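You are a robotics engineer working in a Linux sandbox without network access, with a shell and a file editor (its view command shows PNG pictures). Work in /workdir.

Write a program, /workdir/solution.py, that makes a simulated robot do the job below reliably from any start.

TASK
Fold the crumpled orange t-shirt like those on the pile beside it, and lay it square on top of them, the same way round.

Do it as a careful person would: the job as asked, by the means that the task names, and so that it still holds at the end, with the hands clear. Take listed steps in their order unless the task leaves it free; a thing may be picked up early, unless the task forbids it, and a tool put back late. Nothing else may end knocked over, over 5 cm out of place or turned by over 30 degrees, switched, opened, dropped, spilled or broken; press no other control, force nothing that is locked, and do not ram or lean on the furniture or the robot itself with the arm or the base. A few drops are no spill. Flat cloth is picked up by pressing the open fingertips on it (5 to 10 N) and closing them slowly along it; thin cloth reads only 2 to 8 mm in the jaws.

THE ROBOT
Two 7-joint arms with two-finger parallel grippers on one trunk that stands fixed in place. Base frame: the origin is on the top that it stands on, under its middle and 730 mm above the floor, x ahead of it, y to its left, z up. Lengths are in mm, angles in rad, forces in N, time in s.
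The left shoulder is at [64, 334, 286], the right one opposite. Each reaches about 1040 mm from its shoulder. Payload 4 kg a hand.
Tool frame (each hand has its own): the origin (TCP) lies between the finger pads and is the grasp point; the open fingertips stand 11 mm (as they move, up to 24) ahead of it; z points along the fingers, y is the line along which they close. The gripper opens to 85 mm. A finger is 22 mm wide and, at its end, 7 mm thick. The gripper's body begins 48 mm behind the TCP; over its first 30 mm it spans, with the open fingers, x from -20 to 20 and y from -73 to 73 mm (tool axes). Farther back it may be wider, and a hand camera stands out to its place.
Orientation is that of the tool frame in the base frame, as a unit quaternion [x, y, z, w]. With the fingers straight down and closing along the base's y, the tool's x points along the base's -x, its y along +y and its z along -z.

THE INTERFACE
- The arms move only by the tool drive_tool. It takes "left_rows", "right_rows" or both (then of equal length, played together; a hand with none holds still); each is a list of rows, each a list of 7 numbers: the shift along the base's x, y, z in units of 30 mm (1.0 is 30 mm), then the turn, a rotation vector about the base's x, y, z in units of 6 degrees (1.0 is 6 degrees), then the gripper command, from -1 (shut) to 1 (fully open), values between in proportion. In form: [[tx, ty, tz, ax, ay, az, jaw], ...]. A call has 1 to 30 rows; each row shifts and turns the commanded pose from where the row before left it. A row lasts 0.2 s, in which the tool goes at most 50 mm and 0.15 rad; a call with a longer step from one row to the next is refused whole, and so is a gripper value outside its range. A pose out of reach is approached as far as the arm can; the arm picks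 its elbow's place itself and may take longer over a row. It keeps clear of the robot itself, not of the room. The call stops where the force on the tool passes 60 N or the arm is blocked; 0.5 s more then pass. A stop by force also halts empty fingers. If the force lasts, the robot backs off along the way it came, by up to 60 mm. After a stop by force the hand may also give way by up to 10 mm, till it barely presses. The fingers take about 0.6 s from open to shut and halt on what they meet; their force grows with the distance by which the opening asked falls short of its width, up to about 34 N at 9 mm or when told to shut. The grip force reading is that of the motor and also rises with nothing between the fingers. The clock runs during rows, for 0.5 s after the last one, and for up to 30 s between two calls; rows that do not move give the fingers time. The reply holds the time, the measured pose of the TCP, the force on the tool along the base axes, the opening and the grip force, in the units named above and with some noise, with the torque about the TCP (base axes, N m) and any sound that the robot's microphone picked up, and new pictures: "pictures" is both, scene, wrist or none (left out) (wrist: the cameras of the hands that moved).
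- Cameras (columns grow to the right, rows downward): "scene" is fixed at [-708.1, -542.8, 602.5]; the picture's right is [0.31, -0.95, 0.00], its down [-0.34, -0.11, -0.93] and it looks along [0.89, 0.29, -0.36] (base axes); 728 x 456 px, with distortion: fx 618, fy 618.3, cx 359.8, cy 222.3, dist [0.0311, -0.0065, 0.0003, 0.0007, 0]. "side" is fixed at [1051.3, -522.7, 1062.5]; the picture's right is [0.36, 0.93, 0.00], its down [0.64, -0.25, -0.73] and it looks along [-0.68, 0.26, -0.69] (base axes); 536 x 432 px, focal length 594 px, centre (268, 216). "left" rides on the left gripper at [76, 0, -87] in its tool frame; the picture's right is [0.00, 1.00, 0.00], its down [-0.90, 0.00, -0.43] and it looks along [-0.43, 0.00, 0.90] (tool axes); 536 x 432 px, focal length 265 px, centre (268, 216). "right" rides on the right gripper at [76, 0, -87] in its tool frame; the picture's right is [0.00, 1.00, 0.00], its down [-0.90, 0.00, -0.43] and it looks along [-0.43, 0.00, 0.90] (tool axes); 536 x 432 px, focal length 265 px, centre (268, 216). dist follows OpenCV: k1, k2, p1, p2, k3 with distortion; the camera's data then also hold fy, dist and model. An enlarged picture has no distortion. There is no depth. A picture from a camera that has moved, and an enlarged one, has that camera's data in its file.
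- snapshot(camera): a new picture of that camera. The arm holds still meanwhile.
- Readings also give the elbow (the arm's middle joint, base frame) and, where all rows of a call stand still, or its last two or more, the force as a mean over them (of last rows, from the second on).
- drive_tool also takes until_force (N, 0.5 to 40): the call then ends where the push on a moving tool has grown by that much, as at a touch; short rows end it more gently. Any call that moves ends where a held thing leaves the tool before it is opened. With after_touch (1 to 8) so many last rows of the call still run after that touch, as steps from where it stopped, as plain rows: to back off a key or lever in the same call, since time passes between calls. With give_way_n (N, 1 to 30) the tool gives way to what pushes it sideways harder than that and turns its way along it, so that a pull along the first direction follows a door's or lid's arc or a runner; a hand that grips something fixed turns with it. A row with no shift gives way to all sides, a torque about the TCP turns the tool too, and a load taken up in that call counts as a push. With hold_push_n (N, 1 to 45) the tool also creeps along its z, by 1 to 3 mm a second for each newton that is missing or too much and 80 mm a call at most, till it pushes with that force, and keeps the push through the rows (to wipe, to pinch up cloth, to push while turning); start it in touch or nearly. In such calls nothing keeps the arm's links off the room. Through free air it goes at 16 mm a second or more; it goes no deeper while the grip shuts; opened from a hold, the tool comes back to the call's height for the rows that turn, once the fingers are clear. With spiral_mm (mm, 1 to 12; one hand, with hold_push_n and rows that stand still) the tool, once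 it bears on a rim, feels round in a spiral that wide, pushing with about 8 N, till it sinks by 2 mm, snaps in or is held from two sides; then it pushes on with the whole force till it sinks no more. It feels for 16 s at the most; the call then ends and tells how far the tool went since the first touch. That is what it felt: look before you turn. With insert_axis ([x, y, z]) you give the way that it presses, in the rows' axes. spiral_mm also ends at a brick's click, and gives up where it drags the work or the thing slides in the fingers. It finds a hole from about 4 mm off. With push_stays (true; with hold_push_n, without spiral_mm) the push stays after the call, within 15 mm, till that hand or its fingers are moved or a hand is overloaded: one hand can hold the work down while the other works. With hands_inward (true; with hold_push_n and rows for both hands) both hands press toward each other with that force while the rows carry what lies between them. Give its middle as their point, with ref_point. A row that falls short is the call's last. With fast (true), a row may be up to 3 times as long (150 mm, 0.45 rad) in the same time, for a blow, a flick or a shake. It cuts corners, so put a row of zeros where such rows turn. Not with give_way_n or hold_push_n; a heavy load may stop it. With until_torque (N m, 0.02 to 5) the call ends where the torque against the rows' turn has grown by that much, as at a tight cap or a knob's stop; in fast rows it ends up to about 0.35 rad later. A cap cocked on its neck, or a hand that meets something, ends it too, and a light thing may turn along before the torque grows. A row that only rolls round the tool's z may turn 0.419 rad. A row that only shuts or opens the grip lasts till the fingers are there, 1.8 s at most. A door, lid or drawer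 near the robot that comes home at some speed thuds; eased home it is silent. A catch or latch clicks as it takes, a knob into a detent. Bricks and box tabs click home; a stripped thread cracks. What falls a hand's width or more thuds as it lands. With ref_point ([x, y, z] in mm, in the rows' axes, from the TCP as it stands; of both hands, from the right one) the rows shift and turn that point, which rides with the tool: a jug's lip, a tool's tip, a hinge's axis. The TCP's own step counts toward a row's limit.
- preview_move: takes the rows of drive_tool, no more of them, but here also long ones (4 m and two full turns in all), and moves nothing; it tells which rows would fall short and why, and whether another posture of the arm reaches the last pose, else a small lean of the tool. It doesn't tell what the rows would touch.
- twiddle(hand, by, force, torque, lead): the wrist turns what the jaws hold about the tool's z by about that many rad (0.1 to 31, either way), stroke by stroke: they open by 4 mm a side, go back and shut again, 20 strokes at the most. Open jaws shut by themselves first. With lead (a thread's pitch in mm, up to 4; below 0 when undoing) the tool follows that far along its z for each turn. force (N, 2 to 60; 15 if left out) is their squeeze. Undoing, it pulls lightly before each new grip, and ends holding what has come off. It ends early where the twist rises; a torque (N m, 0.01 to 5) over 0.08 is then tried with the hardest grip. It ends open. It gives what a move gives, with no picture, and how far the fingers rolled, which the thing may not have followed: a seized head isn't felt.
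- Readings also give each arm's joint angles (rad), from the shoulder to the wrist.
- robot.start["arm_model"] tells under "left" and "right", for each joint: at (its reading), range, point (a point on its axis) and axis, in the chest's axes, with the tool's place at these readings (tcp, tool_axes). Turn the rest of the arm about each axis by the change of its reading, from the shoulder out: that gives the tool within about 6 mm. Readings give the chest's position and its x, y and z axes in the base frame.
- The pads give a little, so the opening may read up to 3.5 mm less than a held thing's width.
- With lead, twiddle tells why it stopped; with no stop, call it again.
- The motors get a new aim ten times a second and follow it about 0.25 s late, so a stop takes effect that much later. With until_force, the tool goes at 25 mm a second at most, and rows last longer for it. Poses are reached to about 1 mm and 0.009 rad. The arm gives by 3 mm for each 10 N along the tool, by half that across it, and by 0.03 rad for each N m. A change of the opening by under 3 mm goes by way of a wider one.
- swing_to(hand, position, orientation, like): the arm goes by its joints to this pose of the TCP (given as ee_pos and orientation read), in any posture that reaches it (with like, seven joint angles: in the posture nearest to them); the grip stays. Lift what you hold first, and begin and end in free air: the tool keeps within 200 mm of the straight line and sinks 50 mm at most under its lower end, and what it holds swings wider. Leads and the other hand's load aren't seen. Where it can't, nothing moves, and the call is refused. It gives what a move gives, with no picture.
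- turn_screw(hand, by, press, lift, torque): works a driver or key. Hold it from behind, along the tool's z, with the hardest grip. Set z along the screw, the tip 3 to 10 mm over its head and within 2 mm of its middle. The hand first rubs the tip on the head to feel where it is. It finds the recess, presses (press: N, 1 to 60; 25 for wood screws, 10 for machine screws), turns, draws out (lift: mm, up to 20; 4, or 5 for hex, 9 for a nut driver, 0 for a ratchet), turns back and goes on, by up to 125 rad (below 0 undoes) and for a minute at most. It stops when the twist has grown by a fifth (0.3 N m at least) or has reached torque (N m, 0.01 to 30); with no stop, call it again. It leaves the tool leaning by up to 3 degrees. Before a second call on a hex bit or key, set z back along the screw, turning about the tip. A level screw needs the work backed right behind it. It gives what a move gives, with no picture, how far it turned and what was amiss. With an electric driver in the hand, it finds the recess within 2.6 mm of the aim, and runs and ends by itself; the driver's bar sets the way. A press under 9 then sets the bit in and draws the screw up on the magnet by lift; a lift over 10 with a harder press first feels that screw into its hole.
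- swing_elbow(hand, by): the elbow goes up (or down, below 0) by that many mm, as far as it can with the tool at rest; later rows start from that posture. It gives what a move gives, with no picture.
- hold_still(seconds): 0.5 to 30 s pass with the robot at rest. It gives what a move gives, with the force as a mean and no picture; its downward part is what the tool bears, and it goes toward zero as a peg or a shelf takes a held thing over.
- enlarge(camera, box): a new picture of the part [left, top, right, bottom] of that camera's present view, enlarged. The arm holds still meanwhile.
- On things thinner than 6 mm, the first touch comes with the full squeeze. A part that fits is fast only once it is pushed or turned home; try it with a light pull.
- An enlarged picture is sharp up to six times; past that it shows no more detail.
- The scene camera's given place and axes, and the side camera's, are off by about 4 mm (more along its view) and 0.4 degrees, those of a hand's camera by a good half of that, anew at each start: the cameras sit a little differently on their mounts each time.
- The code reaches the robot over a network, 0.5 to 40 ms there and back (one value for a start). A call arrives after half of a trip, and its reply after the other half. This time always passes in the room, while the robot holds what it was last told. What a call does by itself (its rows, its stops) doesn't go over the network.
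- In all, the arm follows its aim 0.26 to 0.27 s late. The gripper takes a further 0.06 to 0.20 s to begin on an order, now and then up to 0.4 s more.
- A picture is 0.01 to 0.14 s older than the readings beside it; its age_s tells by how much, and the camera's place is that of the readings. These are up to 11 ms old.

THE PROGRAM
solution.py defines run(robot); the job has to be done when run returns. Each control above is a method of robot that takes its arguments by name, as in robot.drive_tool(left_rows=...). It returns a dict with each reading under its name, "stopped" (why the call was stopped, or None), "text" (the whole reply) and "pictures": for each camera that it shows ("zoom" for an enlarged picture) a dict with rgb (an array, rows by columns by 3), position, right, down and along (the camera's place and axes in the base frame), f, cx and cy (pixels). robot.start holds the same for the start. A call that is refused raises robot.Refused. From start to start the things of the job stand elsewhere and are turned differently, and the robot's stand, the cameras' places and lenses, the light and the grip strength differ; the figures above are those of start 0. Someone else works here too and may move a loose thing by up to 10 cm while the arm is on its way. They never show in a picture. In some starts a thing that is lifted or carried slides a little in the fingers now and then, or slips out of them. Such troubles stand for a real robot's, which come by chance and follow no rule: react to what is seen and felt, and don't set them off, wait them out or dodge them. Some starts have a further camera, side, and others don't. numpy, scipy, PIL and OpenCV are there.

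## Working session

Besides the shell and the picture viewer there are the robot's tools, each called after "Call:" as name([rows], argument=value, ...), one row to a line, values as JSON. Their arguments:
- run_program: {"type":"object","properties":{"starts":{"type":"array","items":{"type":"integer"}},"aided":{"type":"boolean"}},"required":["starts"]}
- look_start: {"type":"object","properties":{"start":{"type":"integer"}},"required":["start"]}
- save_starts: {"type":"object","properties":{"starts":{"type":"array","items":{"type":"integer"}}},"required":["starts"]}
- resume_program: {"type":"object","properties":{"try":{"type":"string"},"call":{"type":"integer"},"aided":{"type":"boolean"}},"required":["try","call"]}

Start 0 reads:
t: 0.0
left_ee_pos: [458.3, -38.0, 367.1]
left_orientation: [0.0, 1.0, 0.0, 0.0]
left_wrist_force: [0.7, 0.5, 0.1]
left_moment: [0.02, -0.01, 0.02]
left_width: 85.0
left_grasp_force: 0.0
left_joint angles: [0.74, 0.579, -0.007, 0.867, 0.003, 1.695, 2.395]
left_elbow: [231.3, 178.4, 636.6]
right_ee_pos: [431.1, -527.3, 270.7]
right_orientation: [0.0, 1.0, 0.0, 0.001]
right_wrist_force: [0.2, -0.8, -0.5]
right_moment: [-0.01, -0.05, 0.01]
right_width: 85.3
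right_grasp_force: 0.1
right_joint angles: [0.009, 0.337, 0.686, 1.637, -0.223, 1.246, -2.421]
right_elbow: [203.0, -334.9, 681.5]
chest position: [-0.1, -0.0, 285.9]
chest axes: [[1.0, 0.0, 0.0], [0.0, 1.0, 0.0], [0.0, 0.0, 1.0]]
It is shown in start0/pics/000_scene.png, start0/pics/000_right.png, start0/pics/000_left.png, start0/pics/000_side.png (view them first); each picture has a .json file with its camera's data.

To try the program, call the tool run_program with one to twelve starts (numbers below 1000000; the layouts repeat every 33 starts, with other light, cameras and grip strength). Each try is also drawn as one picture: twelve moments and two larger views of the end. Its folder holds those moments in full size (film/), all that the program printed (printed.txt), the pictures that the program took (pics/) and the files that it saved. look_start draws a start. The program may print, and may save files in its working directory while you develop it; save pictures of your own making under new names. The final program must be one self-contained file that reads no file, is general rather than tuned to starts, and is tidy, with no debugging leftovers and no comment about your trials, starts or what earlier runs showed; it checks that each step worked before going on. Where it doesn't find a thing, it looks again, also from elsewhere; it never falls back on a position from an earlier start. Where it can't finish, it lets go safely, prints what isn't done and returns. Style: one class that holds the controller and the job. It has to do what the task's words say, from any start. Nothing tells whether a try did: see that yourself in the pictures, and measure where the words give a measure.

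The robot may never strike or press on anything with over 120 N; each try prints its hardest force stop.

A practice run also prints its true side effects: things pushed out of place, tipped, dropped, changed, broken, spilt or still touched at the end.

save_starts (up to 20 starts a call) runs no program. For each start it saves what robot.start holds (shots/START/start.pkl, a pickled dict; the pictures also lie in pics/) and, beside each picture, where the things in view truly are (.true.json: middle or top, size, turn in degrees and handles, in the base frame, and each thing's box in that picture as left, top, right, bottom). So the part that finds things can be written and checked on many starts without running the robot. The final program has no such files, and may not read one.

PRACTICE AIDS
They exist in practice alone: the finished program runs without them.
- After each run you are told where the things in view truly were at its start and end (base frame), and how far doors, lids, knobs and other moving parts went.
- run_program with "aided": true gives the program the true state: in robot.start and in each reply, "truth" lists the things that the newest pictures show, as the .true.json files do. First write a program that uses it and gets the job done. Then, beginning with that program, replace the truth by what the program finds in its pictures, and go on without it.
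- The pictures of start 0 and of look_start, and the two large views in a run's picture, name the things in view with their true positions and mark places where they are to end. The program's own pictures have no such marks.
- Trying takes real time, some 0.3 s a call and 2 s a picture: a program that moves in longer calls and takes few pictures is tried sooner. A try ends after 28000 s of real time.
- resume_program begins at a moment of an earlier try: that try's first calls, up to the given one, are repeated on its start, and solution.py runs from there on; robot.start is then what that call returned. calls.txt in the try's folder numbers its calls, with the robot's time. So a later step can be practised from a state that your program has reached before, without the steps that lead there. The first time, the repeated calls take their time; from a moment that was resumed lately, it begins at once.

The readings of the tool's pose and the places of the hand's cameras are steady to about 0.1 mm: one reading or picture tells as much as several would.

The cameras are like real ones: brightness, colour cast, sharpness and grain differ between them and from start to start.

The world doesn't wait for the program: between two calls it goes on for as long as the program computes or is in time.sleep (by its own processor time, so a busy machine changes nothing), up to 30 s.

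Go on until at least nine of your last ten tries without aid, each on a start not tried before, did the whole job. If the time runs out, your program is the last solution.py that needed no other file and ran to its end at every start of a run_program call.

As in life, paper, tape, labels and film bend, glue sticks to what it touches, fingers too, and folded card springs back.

```bash
cd /workdir; ls -laR . | head -50; nproc; free -g; python3 -c "import sys; print(sys.version)"; pip list 2>/dev/null
```

```text
.:
total 16
drwxr-xr-x  4 agent agent 4096 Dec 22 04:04 .
drwxr-xr-x 22 root  root  4096 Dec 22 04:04 ..
drwxr-xr-x  2 agent agent 4096 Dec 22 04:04 pics
drwxr-xr-x  3 agent agent 4096 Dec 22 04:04 start0

./pics:
total 8
drwxr-xr-x 2 agent agent 4096 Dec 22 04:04 .
drwxr-xr-x 4 agent agent 4096 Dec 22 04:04 ..

./start0:
total 12
drwxr-xr-x 3 agent agent 4096 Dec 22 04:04 .
drwxr-xr-x 4 agent agent 4096 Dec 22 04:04 ..
drwxr-xr-x 2 agent agent 4096 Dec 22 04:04 pics

./start0/pics:
total 1320
drwxr-xr-x 2 agent agent   4096 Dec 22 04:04 .
drwxr-xr-x 3 agent agent   4096 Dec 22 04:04 ..
-rw-r--r-- 1 agent agent    194 Jan  1  1970 000_left.json
-rw-r--r-- 1 agent agent 277285 Jan  1  1970 000_left.png
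-rw-r--r-- 1 agent agent    195 Jan  1  1970 000_right.json
-rw-r--r-- 1 agent agent 256966 Jan  1  1970 000_right.png
-rw-r--r-- 1 agent agent    272 Jan  1  1970 000_scene.json
-rw-r--r-- 1 agent agent 428078 Jan  1  1970 000_scene.png
-rw-r--r-- 1 agent agent    196 Jan  1  1970 000_side.json
-rw-r--r-- 1 agent agent 357439 Jan  1  1970 000_side.png
2
               total        used        free      shared  buff/cache   available
Mem:               3           0           3           0           0           3
Swap:              0           0           0
3.13.15 (main, Aug  5 2026, 12:25:43) [GCC 15.3.0]
```

View /workdir/start0/pics/000_scene.png

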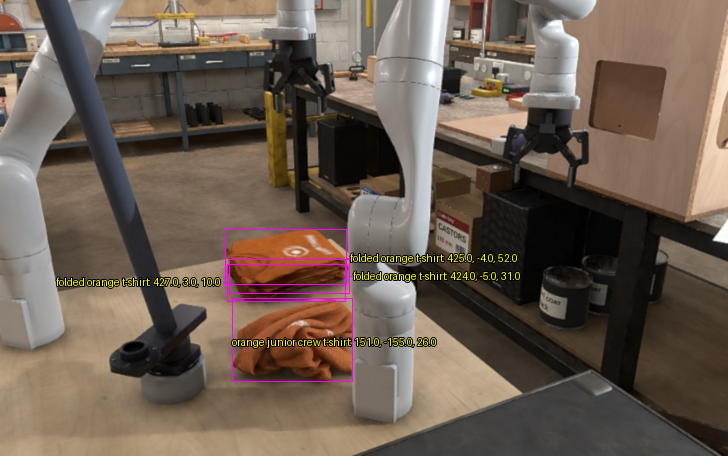

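View /workdir/start0/pics/000_side.png

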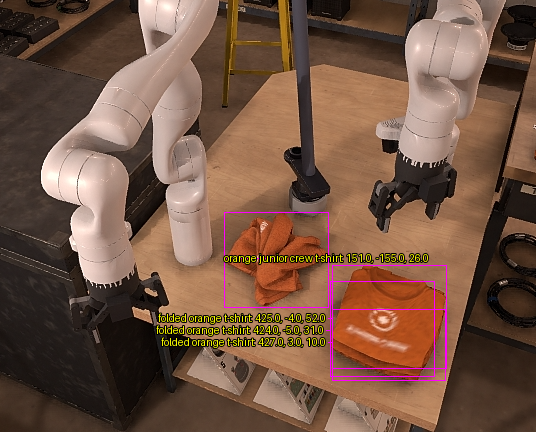

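View /workdir/start0/pics/000_left.png

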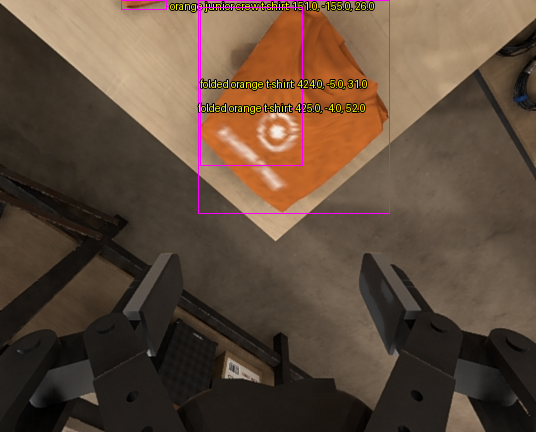

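View /workdir/start0/pics/000_right.png

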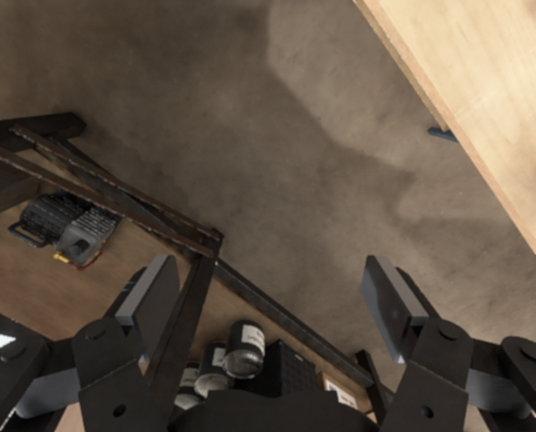

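Call:
save_starts(starts=[0,1,2,3,4,5,6,7,8,9,10,11,12,13,14,15,16,17,18,19])

```text
shots/0: start.pkl, pics/000_scene.true.json, pics/000_right.true.json, pics/000_left.true.json, pics/000_side.true.json
shots/1: start.pkl, pics/000_scene.true.json, pics/000_right.true.json, pics/000_left.true.json, pics/000_side.true.json
shots/2: start.pkl, pics/000_scene.true.json, pics/000_right.true.json, pics/000_left.true.json, pics/000_side.true.json
shots/3: start.pkl, pics/000_scene.true.json, pics/000_right.true.json, pics/000_left.true.json, pics/000_side.true.json
shots/4: start.pkl, pics/000_scene.true.json, pics/000_right.true.json, pics/000_left.true.json, pics/000_side.true.json
shots/5: start.pkl, pics/000_scene.true.json, pics/000_right.true.json, pics/000_left.true.json, pics/000_side.true.json
shots/6: start.pkl, pics/000_scene.true.json, pics/000_right.true.json, pics/000_left.true.json, pics/000_side.true.json
shots/7: start.pkl, pics/000_scene.true.json, pics/000_right.true.json, pics/000_left.true.json, pics/000_side.true.json
shots/8: start.pkl, pics/000_scene.true.json, pics/000_right.true.json, pics/000_left.true.json, pics/000_side.true.json
shots/9: start.pkl, pics/000_scene.true.json, pics/000_right.true.json, pics/000_left.true.json, pics/000_side.true.json
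shots/10: start.pkl, pics/000_scene.true.json, pics/000_right.true.json, pics/000_left.true.json, pics/000_side.true.json
shots/11: start.pkl, pics/000_scene.true.json, pics/000_right.true.json, pics/000_left.true.json, pics/000_side.true.json
shots/12: start.pkl, pics/000_scene.true.json, pics/000_right.true.json, pics/000_left.true.json, pics/000_side.true.json
shots/13: start.pkl, pics/000_scene.true.json, pics/000_right.true.json, pics/000_left.true.json, pics/000_side.true.json
shots/14: start.pkl, pics/000_scene.true.json, pics/000_right.true.json, pics/000_left.true.json, pics/000_side.true.json
shots/15: start.pkl, pics/000_scene.true.json, pics/000_right.true.json, pics/000_left.true.json, pics/000_side.true.json
shots/16: start.pkl, pics/000_scene.true.json, pics/000_right.true.json, pics/000_left.true.json, pics/000_side.true.json
shots/17: start.pkl, pics/000_scene.true.json, pics/000_right.true.json, pics/000_left.true.json, pics/000_side.true.json
shots/18: start.pkl, pics/000_scene.true.json, pics/000_right.true.json, pics/000_left.true.json, pics/000_side.true.json
shots/19: start.pkl, pics/000_scene.true.json, pics/000_right.true.json, pics/000_left.true.json, pics/000_side.true.json
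```

```bash
cd /workdir; cat start0/pics/*.json; python3 -c "
import numpy, scipy, cv2, PIL; print(numpy.__version__, scipy.__version__, cv2.__version__, PIL.__version__)"; python3 -c "help('modules')" 2>/dev/null | tail -60; which gcc g++ cc
```

```text
{"position": [382.7, -38.5, 453.6], "right": [-0.0003, 1.0, -0.0007], "down": [0.9022, 0.0006, 0.4315], "along": [0.4315, -0.0005, -0.9022], "f": 265.0, "cx": 268.0, "cy": 216.0, "age_s": 0.035}{"position": [355.6, -527.1, 357.2], "right": [-0.0005, 1.0, -0.0017], "down": [0.9018, 0.0012, 0.4322], "along": [0.4322, -0.0013, -0.9018], "f": 265.0, "cx": 268.0, "cy": 216.0, "age_s": 0.031}{"position": [-708.1, -542.8, 602.5], "right": [0.3087, -0.9512, 0.0], "down": [-0.342, -0.111, -0.9331], "along": [0.8875, 0.288, -0.3596], "f": 618.0, "cx": 359.8, "cy": 222.3, "fy": 618.3, "dist": [0.0311, -0.0065, 0.0003, 0.0007, 0], "model": "radial", "age_s": 0.044}{"position": [1051.3, -522.7, 1062.5], "right": [0.3605, 0.9328, 0.0], "down": [0.6404, -0.2475, -0.727], "along": [-0.6781, 0.2621, -0.6866], "f": 593.5, "cx": 268.0, "cy": 216.0, "age_s": 0.034}2.3.5 1.16.1 4.12.0 12.3.0
_collections_abc    _tracemalloc        http                sre_parse
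_colorize           _typing             idlelib             ssl
_compat_pickle      _uuid               imaplib             stat
_compression        _warnings           importlib           statistics
_contextvars        _weakref            importlib_resources string
_csv                _weakrefset         inspect             stringprep
_ctypes             _xxtestfuzz         io                  struct
_ctypes_test        _zoneinfo           ipaddress           subprocess
_curses             abc                 itertools           symtable
_curses_panel       absl                json                sys
_datetime           antigravity         keyword             sysconfig
_dbm                argparse            linecache           syslog
_decimal            array               locale              tabnanny
_elementtree        ast                 logging             tarfile
_functools          asyncio             lzma                tempfile
_gdbm               atexit              mailbox             termios
_hashlib            base64              marshal             test
_heapq              bdb                 math                textwrap
_imp                binascii            mimetypes           this
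_interpchannels     bisect              mmap                threading
_interpqueues       builtins            modulefinder        time
_interpreters       bz2                 mujoco              timeit
_io                 cProfile            multiprocessing     tkinter
_ios_support        calendar            netrc               token
_json               cmath               ntpath              tokenize
_locale             cmd                 nturl2path          tomllib
_lsprof             code                numbers             trace
_lzma               codecs              numpy               traceback
_markupbase         codeop              opcode              tracemalloc
_md5                collections         operator            tty
_multibytecodec     colorsys            optparse            turtle
_multiprocessing    compileall          os                  turtledemo
_opcode             concurrent          pathlib             types
_opcode_metadata    configparser        pdb                 typing
_operator           contextlib          pickle              typing_extensions
_osx_support        contextvars         pickletools         unicodedata
_pickle             copy                pkgutil             unittest
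_posixshmem         copyreg             platform            urllib
_posixsubprocess    csv                 plistlib            uuid
_py_abc             ctypes              poplib              venv
_pydatetime         curses              posix               warnings
_pydecimal          cv2                 posixpath           wave
_pyio               dataclasses         pprint              weakref
_pylong             datetime            profile             webbrowser
_pyrepl             dbm                 pstats              wsgiref
_queue              decimal             pty                 xml
_random             difflib             pwd                 xmlrpc
_sha1               dis                 py_compile          xxlimited
_sha2               doctest             pyclbr              xxlimited_35
_sha3               email               pydoc               xxsubtype
_signal             encodings           pydoc_data          zipapp
_sitebuiltins       ensurepip           pyexpat             zipfile
_socket             enum                queue               zipimport
_sqlite3            errno               quopri              zipp
_sre                etils               random              zlib
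_ssl                faulthandler        re                  zoneinfo

Enter any module name to get more help.  Or, type "modules spam" to search
for modules whose name or summary contain the string "spam".
which: no gcc in (/usr/local/sbin:/usr/local/bin:/usr/sbin:/usr/bin:/sbin:/bin)
which: no g++ in (/usr/local/sbin:/usr/local/bin:/usr/sbin:/usr/bin:/sbin:/bin)
which: no cc in (/usr/local/sbin:/usr/local/bin:/usr/sbin:/usr/bin:/sbin:/bin)
```

Call:
save_starts(starts=[20,21,22,23,24,25,26,27,28,29,30,31,32])

```text
shots/20: start.pkl, pics/000_scene.true.json, pics/000_right.true.json, pics/000_left.true.json, pics/000_side.true.json
shots/21: start.pkl, pics/000_scene.true.json, pics/000_right.true.json, pics/000_left.true.json, pics/000_side.true.json
shots/22: start.pkl, pics/000_scene.true.json, pics/000_right.true.json, pics/000_left.true.json, pics/000_side.true.json
shots/23: start.pkl, pics/000_scene.true.json, pics/000_right.true.json, pics/000_left.true.json, pics/000_side.true.json
shots/24: start.pkl, pics/000_scene.true.json, pics/000_right.true.json, pics/000_left.true.json, pics/000_side.true.json
shots/25: start.pkl, pics/000_scene.true.json, pics/000_right.true.json, pics/000_left.true.json, pics/000_side.true.json
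shots/26: start.pkl, pics/000_scene.true.json, pics/000_right.true.json, pics/000_left.true.json, pics/000_side.true.json
shots/27: start.pkl, pics/000_scene.true.json, pics/000_right.true.json, pics/000_left.true.json, pics/000_side.true.json
shots/28: start.pkl, pics/000_scene.true.json, pics/000_right.true.json, pics/000_left.true.json, pics/000_side.true.json
shots/29: start.pkl, pics/000_scene.true.json, pics/000_right.true.json, pics/000_left.true.json, pics/000_side.true.json
shots/30: start.pkl, pics/000_scene.true.json, pics/000_right.true.json, pics/000_left.true.json, pics/000_side.true.json
shots/31: start.pkl, pics/000_scene.true.json, pics/000_right.true.json, pics/000_left.true.json, pics/000_side.true.json
shots/32: start.pkl, pics/000_scene.true.json, pics/000_right.true.json, pics/000_left.true.json, pics/000_side.true.json
```

```bash
cd /workdir; ls shots/0 shots/0/pics; for f in shots/0/pics/*.true.json; do echo $f; cat $f; echo; done; python3 -c "
import pickle
d=pickle.load(open('shots/0/start.pkl','rb'))
for k,v in d.items():
    if k=='pictures':
        for c,p in v.items(): print(c,{a:(b if a!='rgb' else b.shape) for a,b in p.items()})
    else: print(k,':',v)
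"; python3 -c "import mujoco; print(mujoco.__version__)"
```

```text
shots/0:
pics
start.pkl

shots/0/pics:
000_left.json
000_left.png
000_left.true.json
000_right.json
000_right.png
000_right.true.json
000_scene.json
000_scene.png
000_scene.true.json
000_side.json
000_side.png
000_side.true.json
shots/0/pics/000_left.true.json
{"time_s": 0.0, "things": [{"name": "orange junior crew t-shirt", "centre": [151.0, -155.0, 26.0], "corners": [[112.0, -269.0, 3.0], [280.0, -232.0, 8.0], [197.0, -35.0, 6.0], [39.0, -83.0, 30.0]], "top_z": 80.0, "own_corners": [[165.0, -97.0, 6.0], [187.0, -146.0, 2.0], [118.0, -144.0, 1.0], [270.0, -240.0, 7.0]], "lies_open": 0.2, "neck": [159.0, -210.0, 2.0], "box": [121, 0, 166, 9]}, {"name": "folded orange t-shirt", "centre": [425.0, -4.0, 52.0], "size": [215.0, 244.0, 21.0], "yaw": 45.0, "tilt": 0, "foot_top_z": [41.0, 62.0], "box": [198, 0, 389, 213]}, {"name": "folded orange t-shirt", "centre": [424.0, -5.0, 31.0], "size": [215.0, 244.0, 21.0], "yaw": 46.0, "tilt": 0, "foot_top_z": [19.0, 43.0], "box": [200, 7, 302, 165]}, {"name": "folded orange t-shirt", "centre": [427.0, 3.0, 10.0], "size": [215.0, 244.0, 21.0], "yaw": 44.0, "tilt": 0, "foot_top_z": [-2.0, 22.0]}]}
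shots/0/pics/000_right.true.json
{"time_s": 0.0, "things": [{"name": "orange junior crew t-shirt", "centre": [151.0, -155.0, 26.0], "corners": [[112.0, -269.0, 3.0], [280.0, -232.0, 8.0], [197.0, -35.0, 6.0], [39.0, -83.0, 30.0]], "top_z": 80.0, "own_corners": [[165.0, -97.0, 6.0], [187.0, -146.0, 2.0], [118.0, -144.0, 1.0], [270.0, -240.0, 7.0]], "lies_open": 0.2, "neck": [159.0, -210.0, 2.0]}, {"name": "folded orange t-shirt", "centre": [425.0, -4.0, 52.0], "size": [215.0, 244.0, 21.0], "yaw": 45.0, "tilt": 0, "foot_top_z": [41.0, 62.0]}, {"name": "folded orange t-shirt", "centre": [424.0, -5.0, 31.0], "size": [215.0, 244.0, 21.0], "yaw": 46.0, "tilt": 0, "foot_top_z": [19.0, 43.0]}, {"name": "folded orange t-shirt", "centre": [427.0, 3.0, 10.0], "size": [215.0, 244.0, 21.0], "yaw": 44.0, "tilt": 0, "foot_top_z": [-2.0, 22.0]}]}
shots/0/pics/000_scene.true.json
{"time_s": 0.0, "things": [{"name": "orange junior crew t-shirt", "centre": [151.0, -155.0, 26.0], "corners": [[112.0, -269.0, 3.0], [280.0, -232.0, 8.0], [197.0, -35.0, 6.0], [39.0, -83.0, 30.0]], "top_z": 80.0, "own_corners": [[165.0, -97.0, 6.0], [187.0, -146.0, 2.0], [118.0, -144.0, 1.0], [270.0, -240.0, 7.0]], "lies_open": 0.2, "neck": [159.0, -210.0, 2.0], "box": [232, 298, 352, 381]}, {"name": "folded orange t-shirt", "centre": [425.0, -4.0, 52.0], "size": [215.0, 244.0, 21.0], "yaw": 45.0, "tilt": 0, "foot_top_z": [41.0, 62.0], "box": [225, 229, 346, 284]}, {"name": "folded orange t-shirt", "centre": [424.0, -5.0, 31.0], "size": [215.0, 244.0, 21.0], "yaw": 46.0, "tilt": 0, "foot_top_z": [19.0, 43.0], "box": [229, 259, 349, 293]}, {"name": "folded orange t-shirt", "centre": [427.0, 3.0, 10.0], "size": [215.0, 244.0, 21.0], "yaw": 44.0, "tilt": 0, "foot_top_z": [-2.0, 22.0], "box": [227, 264, 345, 301]}]}
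shots/0/pics/000_side.true.json
{"time_s": 0.0, "things": [{"name": "orange junior crew t-shirt", "centre": [151.0, -155.0, 26.0], "corners": [[112.0, -269.0, 3.0], [280.0, -232.0, 8.0], [197.0, -35.0, 6.0], [39.0, -83.0, 30.0]], "top_z": 80.0, "own_corners": [[165.0, -97.0, 6.0], [187.0, -146.0, 2.0], [118.0, -144.0, 1.0], [270.0, -240.0, 7.0]], "lies_open": 0.2, "neck": [159.0, -210.0, 2.0], "box": [224, 212, 328, 307]}, {"name": "folded orange t-shirt", "centre": [425.0, -4.0, 52.0], "size": [215.0, 244.0, 21.0], "yaw": 45.0, "tilt": 0, "foot_top_z": [41.0, 62.0], "box": [332, 265, 446, 368]}, {"name": "folded orange t-shirt", "centre": [424.0, -5.0, 31.0], "size": [215.0, 244.0, 21.0], "yaw": 46.0, "tilt": 0, "foot_top_z": [19.0, 43.0], "box": [330, 281, 434, 376]}, {"name": "folded orange t-shirt", "centre": [427.0, 3.0, 10.0], "size": [215.0, 244.0, 21.0], "yaw": 44.0, "tilt": 0, "foot_top_z": [-2.0, 22.0], "box": [332, 309, 445, 380]}]}
stopped : None
text : t: 0.0
left_ee_pos: [458.3, -38.0, 367.1]
left_orientation: [0.0, 1.0, 0.0, 0.0]
left_wrist_force: [0.7, 0.5, 0.1]
left_moment: [0.02, -0.01, 0.02]
left_width: 85.0
left_grasp_force: 0.0
left_joint angles: [0.74, 0.579, -0.007, 0.867, 0.003, 1.695, 2.395]
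left_elbow: [231.3, 178.4, 636.6]
right_ee_pos: [431.1, -527.3, 270.7]
right_orientation: [0.0, 1.0, 0.0, 0.001]
right_wrist_force: [0.2, -0.8, -0.5]
right_moment: [-0.01, -0.05, 0.01]
right_width: 85.3
right_grasp_force: 0.1
right_joint angles: [0.009, 0.337, 0.686, 1.637, -0.223, 1.246, -2.421]
right_elbow: [203.0, -334.9, 681.5]
chest position: [-0.1, -0.0, 285.9]
chest axes: [[1.0, 0.0, 0.0], [0.0, 1.0, 0.0], [0.0, 0.0, 1.0]]
t : 0.0
left_ee_pos : [458.3, -38.0, 367.1]
left_orientation : [0.0, 1.0, 0.0, 0.0]
left_wrist_force : [0.7, 0.5, 0.1]
left_moment : [0.02, -0.01, 0.02]
left_width : 85.0
left_grasp_force : 0.0
left_joint angles : [0.74, 0.579, -0.007, 0.867, 0.003, 1.695, 2.395]
left_elbow : [231.3, 178.4, 636.6]
right_ee_pos : [431.1, -527.3, 270.7]
right_orientation : [0.0, 1.0, 0.0, 0.001]
right_wrist_force : [0.2, -0.8, -0.5]
right_moment : [-0.01, -0.05, 0.01]
right_width : 85.3
right_grasp_force : 0.1
right_joint angles : [0.009, 0.337, 0.686, 1.637, -0.223, 1.246, -2.421]
right_elbow : [203.0, -334.9, 681.5]
chest position : [-0.1, -0.0, 285.9]
chest axes : [[1.0, 0.0, 0.0], [0.0, 1.0, 0.0], [0.0, 0.0, 1.0]]
scene {'position': array([-708.1, -542.8,  602.5]), 'right': array([ 0.3087, -0.9512,  0.    ]), 'down': array([-0.342 , -0.111 , -0.9331]), 'along': array([ 0.8875,  0.288 , -0.3596]), 'f': 618.0, 'cx': 359.8, 'cy': 222.3, 'fy': 618.3, 'dist': array([ 0.0311, -0.0065,  0.0003,  0.0007,  0.    ]), 'model': 'radial', 'age_s': 0.044, 'rgb': (456, 728, 3)}
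right {'position': array([ 355.6, -527.1,  357.2]), 'right': array([-5.0e-04,  1.0e+00, -1.7e-03]), 'down': array([0.9018, 0.0012, 0.4322]), 'along': array([ 0.4322, -0.0013, -0.9018]), 'f': 265.0, 'cx': 268.0, 'cy': 216.0, 'age_s': 0.031, 'rgb': (432, 536, 3)}
left {'position': array([382.7, -38.5, 453.6]), 'right': array([-3.e-04,  1.e+00, -7.e-04]), 'down': array([9.022e-01, 6.000e-04, 4.315e-01]), 'along': array([ 4.315e-01, -5.000e-04, -9.022e-01]), 'f': 265.0, 'cx': 268.0, 'cy': 216.0, 'age_s': 0.035, 'rgb': (432, 536, 3)}
side {'position': array([1051.3, -522.7, 1062.5]), 'right': array([0.3605, 0.9328, 0.    ]), 'down': array([ 0.6404, -0.2475, -0.727 ]), 'along': array([-0.6781,  0.2621, -0.6866]), 'f': 593.5, 'cx': 268.0, 'cy': 216.0, 'age_s': 0.034, 'rgb': (432, 536, 3)}
arm_model : {'left': {'at': [0.74019, 0.57945, -0.00768, 0.86813, 0.00419, 1.69402, 2.39546], 'range': [[-3.05433, 3.05433], [-2.19911, 2.19911], [-3.05433, 3.05433], [0.03491, 2.53073], [-3.05433, 3.05433], [-2.04204, 2.04204], [-3.05433, 3.05433]], 'point': [[60.0, 330.0, -128.3], [63.6, 334.0, 0.0], [153.0, 261.0, 176.1], [233.7, 178.6, 352.2], [381.2, 33.5, 377.8], [458.3, -38.0, 390.8], [458.2, -38.1, 223.4]], 'axis': [[0.0, 0.0, -1.0], [0.6744, 0.7383, 0.0], [0.4043, -0.3693, 0.8368], [0.6792, 0.7339, -0.0042], [0.7287, -0.6737, 0.123], [0.6788, 0.7343, 0.0], [0.0001, -0.0001, -1.0]], 'slides': [False, False, False, False, False, False, False], 'tcp': [458.2, -38.1, 81.3], 'tool_axes': [[-1.0, 0.0, -0.0001], [0.0, 1.0, -0.0001], [0.0001, -0.0001, -1.0]]}, 'right': {'at': [0.00873, 0.33667, 0.68609, 1.63747, -0.2227, 1.24582, -2.42042], 'range': [[-3.05433, 3.05433], [-2.19911, 2.19911], [-3.05433, 3.05433], [0.03491, 2.53073], [-3.05433, 3.05433], [-2.04204, 2.04204], [-3.05433, 3.05433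]], 'point': [[60.0, -330.0, -128.3], [60.0, -335.4, 0.0], [129.6, -341.1, 198.6], [202.9, -335.6, 395.8], [355.1, -461.1, 328.2], [430.6, -527.2, 294.5], [430.9, -527.2, 127.1]], 'axis': [[0.0, 0.0, 1.0], [-0.0087, 1.0, 0.0], [-0.3304, -0.0029, -0.9438], [0.5911, 0.779, -0.2093], [-0.7122, 0.6259, 0.318], [0.6602, 0.7511, 0.0001], [-0.001, 0.0008, 1.0]], 'slides': [False, False, False, False, False, False, False], 'tcp': [431.1, -527.3, -15.0], 'tool_axes': [[-1.0, -0.0002, -0.001], [-0.0002, 1.0, -0.0008], [0.001, -0.0008, -1.0]]}}
3.10.0
```

```bash
cd /workdir; mkdir -p dev; cat > dev/mont.py <<'E'
import pickle,json,numpy as np,cv2
ims=[];sc=[]
for s in range(33):
    d=pickle.load(open(f'shots/{s}/start.pkl','rb'))
    t=json.load(open(f'shots/{s}/pics/000_scene.true.json'))
    print(s,list(d['pictures']),'chest',d['chest position'],'L',d['left_ee_pos'],'R',d['right_ee_pos'], d['arm_model']['left']['point'][0],d['arm_model']['right']['point'][0])
    for th in t['things']:
        print('    ',th['name'],th['centre'],th.get('size'),th.get('yaw'),th.get('lies_open'),th.get('top_z'))
    a=d['pictures']['side']['rgb'].copy() if 'side' in d['pictures'] else np.zeros((432,536,3),np.uint8)
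    cv2.putText(a,str(s),(5,30),0,1,(0,255,0),2)
    ims.append(a)
    a=d['pictures']['scene']['rgb'].copy(); cv2.putText(a,str(s),(5,30),0,1,(0,255,0),2); sc.append(cv2.resize(a,(690,432)))
for k in range(3):
    L=ims[k*12:k*12+12]; L+= [np.zeros_like(ims[0])]*(12-len(L))
    cv2.imwrite(f'dev/side{k}.png',np.vstack([np.hstack(L[i*4:i*4+4]) for i in range(3)])[:,:,::-1])
    L=sc[k*12:k*12+12]; L+= [np.zeros_like(sc[0])]*(12-len(L))
    cv2.imwrite(f'dev/scene{k}.png',np.vstack([np.hstack(L[i*3:i*3+3]) for i in range(4)])[:,:,::-1])
E
python3 dev/mont.py
```

```text
0 ['scene', 'right', 'left', 'side'] chest [-0.1, -0.0, 285.9] L [458.3, -38.0, 367.1] R [431.1, -527.3, 270.7] [60.0, 330.0, -128.3] [60.0, -330.0, -128.3]
     orange junior crew t-shirt [151.0, -155.0, 26.0] None None 0.2 80.0
     folded orange t-shirt [425.0, -4.0, 52.0] [215.0, 244.0, 21.0] 45.0 None None
     folded orange t-shirt [424.0, -5.0, 31.0] [215.0, 244.0, 21.0] 46.0 None None
     folded orange t-shirt [427.0, 3.0, 10.0] [215.0, 244.0, 21.0] 44.0 None None
1 ['scene', 'right', 'left', 'side'] chest [0.0, 0.1, 285.7] L [411.0, 630.4, 291.6] R [376.2, 7.8, 360.9] [60.0, 330.0, -128.3] [60.0, -330.0, -128.3]
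     orange junior crew t-shirt [492.0, 436.0, 26.0] None None 0.2 80.0
     folded orange t-shirt [322.0, 672.0, 52.0] [215.0, 244.0, 21.0] 135.0 None None
     folded orange t-shirt [323.0, 672.0, 31.0] [215.0, 244.0, 21.0] 136.0 None None
     folded orange t-shirt [315.0, 674.0, 10.0] [215.0, 244.0, 21.0] 134.0 None None
2 ['scene', 'right', 'left', 'side'] chest [0.0, 0.1, 285.8] L [537.0, 84.4, 273.7] R [455.1, -297.5, 291.9] [60.0, 330.0, -128.3] [60.0, -330.0, -128.3]
     orange junior crew t-shirt [247.0, -33.0, 26.0] None None 0.2 80.0
     folded orange t-shirt [303.0, 248.0, 52.0] [215.0, 244.0, 21.0] 90.0 None None
     folded orange t-shirt [303.0, 246.0, 31.0] [215.0, 244.0, 21.0] 91.0 None None
     folded orange t-shirt [300.0, 254.0, 10.0] [215.0, 244.0, 21.0] 89.0 None None
3 ['scene', 'right', 'left', 'side'] chest [0.2, -0.0, 285.9] L [453.1, -79.4, 367.1] R [398.2, -504.4, 333.7] [60.0, 330.0, -128.3] [60.0, -330.0, -128.3]
     orange junior crew t-shirt [554.0, -446.0, 26.0] None None 0.2 81.0
4 ['scene', 'right', 'left', 'side'] chest [-0.0, 0.2, 285.7] L [356.9, 118.5, 359.0] R [462.5, -343.5, 302.2] [60.0, 330.0, -128.3] [60.0, -330.0, -128.3]
     orange junior crew t-shirt [345.0, -110.0, 26.0] None None 0.2 80.0
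     folded orange t-shirt [403.0, 247.0, 52.0] [215.0, 244.0, 21.0] 90.0 None None
     folded orange t-shirt [403.0, 246.0, 31.0] [215.0, 244.0, 21.0] 91.0 None None
     folded orange t-shirt [400.0, 254.0, 10.0] [215.0, 244.0, 21.0] 89.0 None None
5 ['scene', 'right', 'left', 'side'] chest [0.2, -0.0, 285.7] L [456.1, 58.2, 367.2] R [465.6, -280.5, 271.9] [60.0, 330.0, -128.3] [60.0, -330.0, -128.3]
     orange junior crew t-shirt [359.0, -127.0, 26.0] None None 0.2 81.0
     folded orange t-shirt [403.0, 247.0, 52.0] [215.0, 244.0, 21.0] 90.0 None None
     folded orange t-shirt [403.0, 246.0, 31.0] [215.0, 244.0, 21.0] 91.0 None None
     folded orange t-shirt [400.0, 254.0, 10.0] [215.0, 244.0, 21.0] 89.0 None None
6 ['scene', 'right', 'left', 'side'] chest [-0.1, 0.1, 285.8] L [363.5, 96.1, 355.3] R [430.5, -332.0, 264.0] [60.0, 330.0, -128.3] [60.0, -330.0, -128.3]
     orange junior crew t-shirt [232.0, -45.0, 26.0] None None 0.2 81.0
     folded orange t-shirt [303.0, 248.0, 52.0] [215.0, 244.0, 21.0] 90.0 None None
     folded orange t-shirt [303.0, 246.0, 31.0] [215.0, 244.0, 21.0] 91.0 None None
     folded orange t-shirt [300.0, 254.0, 10.0] [215.0, 244.0, 21.0] 89.0 None None
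7 ['scene', 'right', 'left', 'side'] chest [-0.0, 0.0, 285.9] L [415.8, 529.3, 313.3] R [452.6, 81.5, 318.0] [60.0, 330.0, -128.3] [60.0, -330.0, -128.3]
     orange junior crew t-shirt [195.0, 169.0, 26.0] None None 0.2 80.0
8 ['scene', 'right', 'left', 'side'] chest [0.1, -0.0, 285.8] L [452.5, 82.3, 262.0] R [457.3, -293.6, 345.3] [60.0, 330.0, -128.3] [60.0, -330.0, -128.3]
     orange junior crew t-shirt [365.0, -78.0, 26.0] None None 0.2 80.0
     folded orange t-shirt [403.0, 247.0, 52.0] [215.0, 244.0, 21.0] 90.0 None None
     folded orange t-shirt [403.0, 246.0, 31.0] [215.0, 244.0, 21.0] 91.0 None None
     folded orange t-shirt [400.0, 254.0, 10.0] [215.0, 244.0, 21.0] 89.0 None None
9 ['scene', 'right', 'left', 'side'] chest [-0.0, -0.1, 285.8] L [537.9, 75.5, 294.4] R [471.4, -270.4, 269.5] [60.0, 330.0, -128.3] [60.0, -330.0, -128.3]
     orange junior crew t-shirt [369.0, -88.0, 26.0] None None 0.2 80.0
     folded orange t-shirt [403.0, 247.0, 52.0] [215.0, 244.0, 21.0] 90.0 None None
     folded orange t-shirt [403.0, 246.0, 31.0] [215.0, 244.0, 21.0] 91.0 None None
     folded orange t-shirt [400.0, 254.0, 10.0] [215.0, 244.0, 21.0] 89.0 None None
10 ['scene', 'right', 'left', 'side'] chest [-0.1, 0.0, 285.8] L [441.3, 129.3, 298.8] R [473.5, -266.7, 294.0] [60.0, 330.0, -128.3] [60.0, -330.0, -128.3]
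     orange junior crew t-shirt [412.0, -115.0, 26.0] None None 0.2 80.0
     folded orange t-shirt [403.0, 247.0, 52.0] [215.0, 244.0, 21.0] 90.0 None None
     folded orange t-shirt [403.0, 246.0, 31.0] [215.0, 244.0, 21.0] 91.0 None None
     folded orange t-shirt [400.0, 254.0, 10.0] [215.0, 244.0, 21.0] 89.0 None None
11 ['scene', 'right', 'left', 'side'] chest [0.1, -0.1, 285.7] L [446.2, 110.9, 260.1] R [479.0, -256.9, 280.3] [60.0, 330.0, -128.3] [60.0, -330.0, -128.3]
     orange junior crew t-shirt [444.0, -104.0, 26.0] None None 0.2 81.0
     folded orange t-shirt [503.0, 247.0, 52.0] [215.0, 244.0, 21.0] 90.0 None None
     folded orange t-shirt [503.0, 246.0, 31.0] [215.0, 244.0, 21.0] 91.0 None None
     folded orange t-shirt [500.0, 254.0, 10.0] [215.0, 244.0, 21.0] 89.0 None None
12 ['scene', 'right', 'left', 'side'] chest [-0.0, -0.0, 285.7] L [455.3, 62.3, 367.0] R [444.9, -312.5, 308.8] [60.0, 330.0, -128.3] [60.0, -330.0, -128.3]
     orange junior crew t-shirt [330.0, -20.0, 26.0] None None 0.2 80.0
     folded orange t-shirt [403.0, 247.0, 52.0] [215.0, 244.0, 21.0] 90.0 None None
     folded orange t-shirt [403.0, 246.0, 31.0] [215.0, 244.0, 21.0] 91.0 None None
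     folded orange t-shirt [400.0, 254.0, 10.0] [215.0, 244.0, 21.0] 89.0 None None
13 ['scene', 'right', 'left', 'side'] chest [-0.0, 0.1, 285.8] L [453.3, -78.0, 367.2] R [407.0, -632.9, 287.8] [60.0, 330.0, -128.3] [60.0, -330.0, -128.3]
     orange junior crew t-shirt [588.0, -502.0, 26.0] None None 0.2 81.0
14 ['scene', 'right', 'left', 'side'] chest [-0.1, 0.0, 285.8] L [441.1, 129.5, 301.1] R [524.3, -369.8, 263.0] [60.0, 330.0, -128.3] [60.0, -330.0, -128.3]
     orange junior crew t-shirt [377.0, -93.0, 26.0] None None 0.21 80.0
     folded orange t-shirt [403.0, 247.0, 52.0] [215.0, 244.0, 21.0] 90.0 None None
     folded orange t-shirt [403.0, 246.0, 31.0] [215.0, 244.0, 21.0] 91.0 None None
     folded orange t-shirt [400.0, 254.0, 10.0] [215.0, 244.0, 21.0] 89.0 None None
15 ['scene', 'right', 'left', 'side'] chest [-0.0, 0.1, 285.7] L [458.4, -35.4, 367.4] R [455.5, -548.9, 346.8] [60.0, 330.0, -128.3] [60.0, -330.0, -128.3]
     orange junior crew t-shirt [482.0, -549.0, 26.0] None None 0.2 80.0
16 ['scene', 'right', 'left', 'side'] chest [0.0, 0.2, 285.8] L [451.4, 86.8, 274.7] R [478.7, -257.6, 305.9] [60.0, 330.0, -128.3] [60.0, -330.0, -128.3]
     orange junior crew t-shirt [392.0, -112.0, 26.0] None None 0.2 81.0
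     folded orange t-shirt [403.0, 247.0, 52.0] [215.0, 244.0, 21.0] 90.0 None None
     folded orange t-shirt [403.0, 246.0, 31.0] [215.0, 244.0, 21.0] 91.0 None None
     folded orange t-shirt [400.0, 254.0, 10.0] [215.0, 244.0, 21.0] 89.0 None None
17 ['scene', 'right', 'left', 'side'] chest [-0.0, 0.0, 285.9] L [459.8, -3.3, 367.1] R [454.8, -493.6, 307.9] [60.0, 330.0, -128.3] [60.0, -330.0, -128.3]
     orange junior crew t-shirt [233.0, -340.0, 26.0] None None 0.2 80.0
     folded orange t-shirt [496.0, -75.0, 52.0] [215.0, 244.0, 21.0] 45.0 None None
     folded orange t-shirt [495.0, -76.0, 31.0] [215.0, 244.0, 21.0] 46.0 None None
     folded orange t-shirt [498.0, -68.0, 10.0] [215.0, 244.0, 21.0] 44.0 None None
18 ['scene', 'right', 'left', 'side'] chest [-0.1, -0.0, 286.0] L [445.4, 114.7, 307.8] R [358.0, -288.5, 361.3] [60.0, 330.0, -128.3] [60.0, -330.0, -128.3]
     orange junior crew t-shirt [260.0, -95.0, 26.0] None None 0.2 80.0
     folded orange t-shirt [303.0, 248.0, 52.0] [215.0, 244.0, 21.0] 90.0 None None
     folded orange t-shirt [303.0, 246.0, 31.0] [215.0, 244.0, 21.0] 91.0 None None
     folded orange t-shirt [300.0, 254.0, 10.0] [215.0, 244.0, 21.0] 89.0 None None
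19 ['scene', 'right', 'left', 'side'] chest [0.0, -0.0, 285.6] L [454.2, -71.5, 367.0] R [442.1, -463.7, 309.5] [60.0, 330.0, -128.3] [60.0, -330.0, -128.3]
     orange junior crew t-shirt [460.0, -464.0, 26.0] None None 0.2 81.0
     folded orange t-shirt [743.0, -251.0, 52.0] [215.0, 244.0, 21.0] 45.0 None None
20 ['scene', 'right', 'left', 'side'] chest [-0.2, -0.0, 285.7] L [441.9, 126.4, 322.2] R [455.2, -297.0, 353.0] [60.0, 330.0, -128.3] [60.0, -330.0, -128.3]
     orange junior crew t-shirt [334.0, -85.0, 26.0] None None 0.2 80.0
     folded orange t-shirt [403.0, 247.0, 52.0] [215.0, 244.0, 21.0] 90.0 None None
     folded orange t-shirt [403.0, 246.0, 31.0] [215.0, 244.0, 21.0] 91.0 None None
     folded orange t-shirt [400.0, 254.0, 10.0] [215.0, 244.0, 21.0] 89.0 None None
21 ['scene', 'right', 'left', 'side'] chest [0.0, -0.1, 285.8] L [537.4, 80.6, 313.6] R [456.4, -295.1, 268.7] [60.0, 330.0, -128.3] [60.0, -330.0, -128.3]
     orange junior crew t-shirt [257.0, -116.0, 26.0] None None 0.2 81.0
     folded orange t-shirt [303.0, 248.0, 52.0] [215.0, 244.0, 21.0] 90.0 None None
     folded orange t-shirt [303.0, 246.0, 31.0] [215.0, 244.0, 21.0] 91.0 None None
     folded orange t-shirt [300.0, 254.0, 10.0] [215.0, 244.0, 21.0] 89.0 None None
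22 ['scene', 'right', 'left', 'side'] chest [0.1, -0.1, 285.7] L [455.7, 62.2, 367.0] R [441.1, -317.3, 294.3] [60.0, 330.0, -128.3] [60.0, -330.0, -128.3]
     orange junior crew t-shirt [322.0, -67.0, 26.0] None None 0.2 80.0
     folded orange t-shirt [403.0, 247.0, 52.0] [215.0, 244.0, 21.0] 90.0 None None
     folded orange t-shirt [403.0, 246.0, 31.0] [215.0, 244.0, 21.0] 91.0 None None
     folded orange t-shirt [400.0, 254.0, 10.0] [215.0, 244.0, 21.0] 89.0 None None
23 ['scene', 'right', 'left', 'side'] chest [0.0, -0.2, 285.8] L [442.8, 468.8, 327.1] R [376.1, 5.0, 295.4] [60.0, 330.0, -128.3] [60.0, -330.0, -128.3]
     orange junior crew t-shirt [359.0, 305.0, 26.0] None None 0.21 80.0
     folded orange t-shirt [181.0, 531.0, 52.0] [215.0, 244.0, 21.0] 135.0 None None
     folded orange t-shirt [181.0, 530.0, 31.0] [215.0, 244.0, 21.0] 136.0 None None
     folded orange t-shirt [174.0, 533.0, 10.0] [215.0, 244.0, 21.0] 134.0 None None
24 ['scene', 'right', 'left', 'side'] chest [0.2, -0.0, 285.7] L [455.7, -59.6, 367.0] R [378.4, -441.9, 366.0] [60.0, 330.0, -128.3] [60.0, -330.0, -128.3]
     orange junior crew t-shirt [122.0, -127.0, 26.0] None None 0.2 80.0
     folded orange t-shirt [389.0, 31.0, 52.0] [215.0, 244.0, 21.0] 45.0 None None
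     folded orange t-shirt [389.0, 31.0, 31.0] [215.0, 244.0, 21.0] 46.0 None None
     folded orange t-shirt [391.0, 38.0, 10.0] [215.0, 244.0, 21.0] 44.0 None None
25 ['scene', 'right', 'left', 'side'] chest [-0.1, -0.0, 285.7] L [579.1, 83.1, 262.1] R [459.6, -290.3, 261.0] [60.0, 330.0, -128.3] [60.0, -330.0, -128.3]
     orange junior crew t-shirt [283.0, -97.0, 26.0] None None 0.2 80.0
     folded orange t-shirt [303.0, 248.0, 52.0] [215.0, 244.0, 21.0] 90.0 None None
     folded orange t-shirt [303.0, 246.0, 31.0] [215.0, 244.0, 21.0] 91.0 None None
     folded orange t-shirt [300.0, 254.0, 10.0] [215.0, 244.0, 21.0] 89.0 None None
26 ['scene', 'right', 'left', 'side'] chest [0.1, 0.0, 285.7] L [458.1, 41.1, 367.4] R [370.3, -272.5, 363.3] [60.0, 330.0, -128.3] [60.0, -330.0, -128.3]
     orange junior crew t-shirt [256.0, -92.0, 26.0] None None 0.2 81.0
     folded orange t-shirt [303.0, 248.0, 52.0] [215.0, 244.0, 21.0] 90.0 None None
     folded orange t-shirt [303.0, 246.0, 31.0] [215.0, 244.0, 21.0] 91.0 None None
     folded orange t-shirt [300.0, 254.0, 10.0] [215.0, 244.0, 21.0] 89.0 None None
27 ['scene', 'right', 'left', 'side'] chest [-0.3, -0.0, 285.8] L [457.3, -47.2, 367.0] R [439.7, -610.4, 294.4] [60.0, 330.0, -128.3] [60.0, -330.0, -128.3]
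     orange junior crew t-shirt [218.0, -270.0, 26.0] None None 0.2 80.0
     folded orange t-shirt [460.0, -39.0, 52.0] [215.0, 244.0, 21.0] 45.0 None None
     folded orange t-shirt [459.0, -40.0, 31.0] [215.0, 244.0, 21.0] 46.0 None None
     folded orange t-shirt [462.0, -32.0, 10.0] [215.0, 244.0, 21.0] 44.0 None None
28 ['scene', 'right', 'left', 'side'] chest [0.0, 0.0, 285.9] L [452.7, 81.1, 329.3] R [459.8, -289.8, 314.1] [60.0, 330.0, -128.3] [60.0, -330.0, -128.3]
     orange junior crew t-shirt [318.0, -93.0, 26.0] None None 0.2 80.0
     folded orange t-shirt [403.0, 247.0, 52.0] [215.0, 244.0, 21.0] 90.0 None None
     folded orange t-shirt [403.0, 246.0, 31.0] [215.0, 244.0, 21.0] 91.0 None None
     folded orange t-shirt [400.0, 254.0, 10.0] [215.0, 244.0, 21.0] 89.0 None None
29 ['scene', 'right', 'left', 'side'] chest [0.0, 0.1, 285.6] L [453.8, -73.6, 367.1] R [443.1, -608.0, 272.4] [60.0, 330.0, -128.3] [60.0, -330.0, -128.3]
     orange junior crew t-shirt [421.0, -409.0, 26.0] None None 0.2 80.0
     folded orange t-shirt [672.0, -181.0, 52.0] [215.0, 244.0, 21.0] 45.0 None None
     folded orange t-shirt [672.0, -182.0, 31.0] [215.0, 244.0, 21.0] 46.0 None None
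     folded orange t-shirt [674.0, -174.0, 10.0] [215.0, 244.0, 21.0] 44.0 None None
30 ['scene', 'right', 'left', 'side'] chest [0.0, 0.1, 285.8] L [457.0, 52.0, 367.4] R [413.0, -353.7, 337.7] [60.0, 330.0, -128.3] [60.0, -330.0, -128.3]
     orange junior crew t-shirt [224.0, -77.0, 26.0] None None 0.21 80.0
     folded orange t-shirt [303.0, 248.0, 52.0] [215.0, 244.0, 21.0] 90.0 None None
     folded orange t-shirt [303.0, 246.0, 31.0] [215.0, 244.0, 21.0] 91.0 None None
     folded orange t-shirt [300.0, 254.0, 10.0] [215.0, 244.0, 21.0] 89.0 None None
31 ['scene', 'right', 'left', 'side'] chest [-0.0, 0.2, 285.7] L [366.3, 85.3, 341.8] R [478.4, -258.2, 275.8] [60.0, 330.0, -128.3] [60.0, -330.0, -128.3]
     orange junior crew t-shirt [399.0, -123.0, 26.0] None None 0.2 80.0
     folded orange t-shirt [403.0, 247.0, 52.0] [215.0, 244.0, 21.0] 90.0 None None
     folded orange t-shirt [403.0, 246.0, 31.0] [215.0, 244.0, 21.0] 91.0 None None
     folded orange t-shirt [400.0, 254.0, 10.0] [215.0, 244.0, 21.0] 89.0 None None
32 ['scene', 'right', 'left', 'side'] chest [0.0, 0.2, 285.7] L [535.9, 90.6, 260.2] R [371.4, -271.9, 345.2] [60.0, 330.0, -128.3] [60.0, -330.0, -128.3]
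     orange junior crew t-shirt [365.0, -112.0, 26.0] None None 0.21 80.0
     folded orange t-shirt [403.0, 247.0, 52.0] [215.0, 244.0, 21.0] 90.0 None None
     folded orange t-shirt [403.0, 246.0, 31.0] [215.0, 244.0, 21.0] 91.0 None None
     folded orange t-shirt [400.0, 254.0, 10.0] [215.0, 244.0, 21.0] 89.0 None None
```

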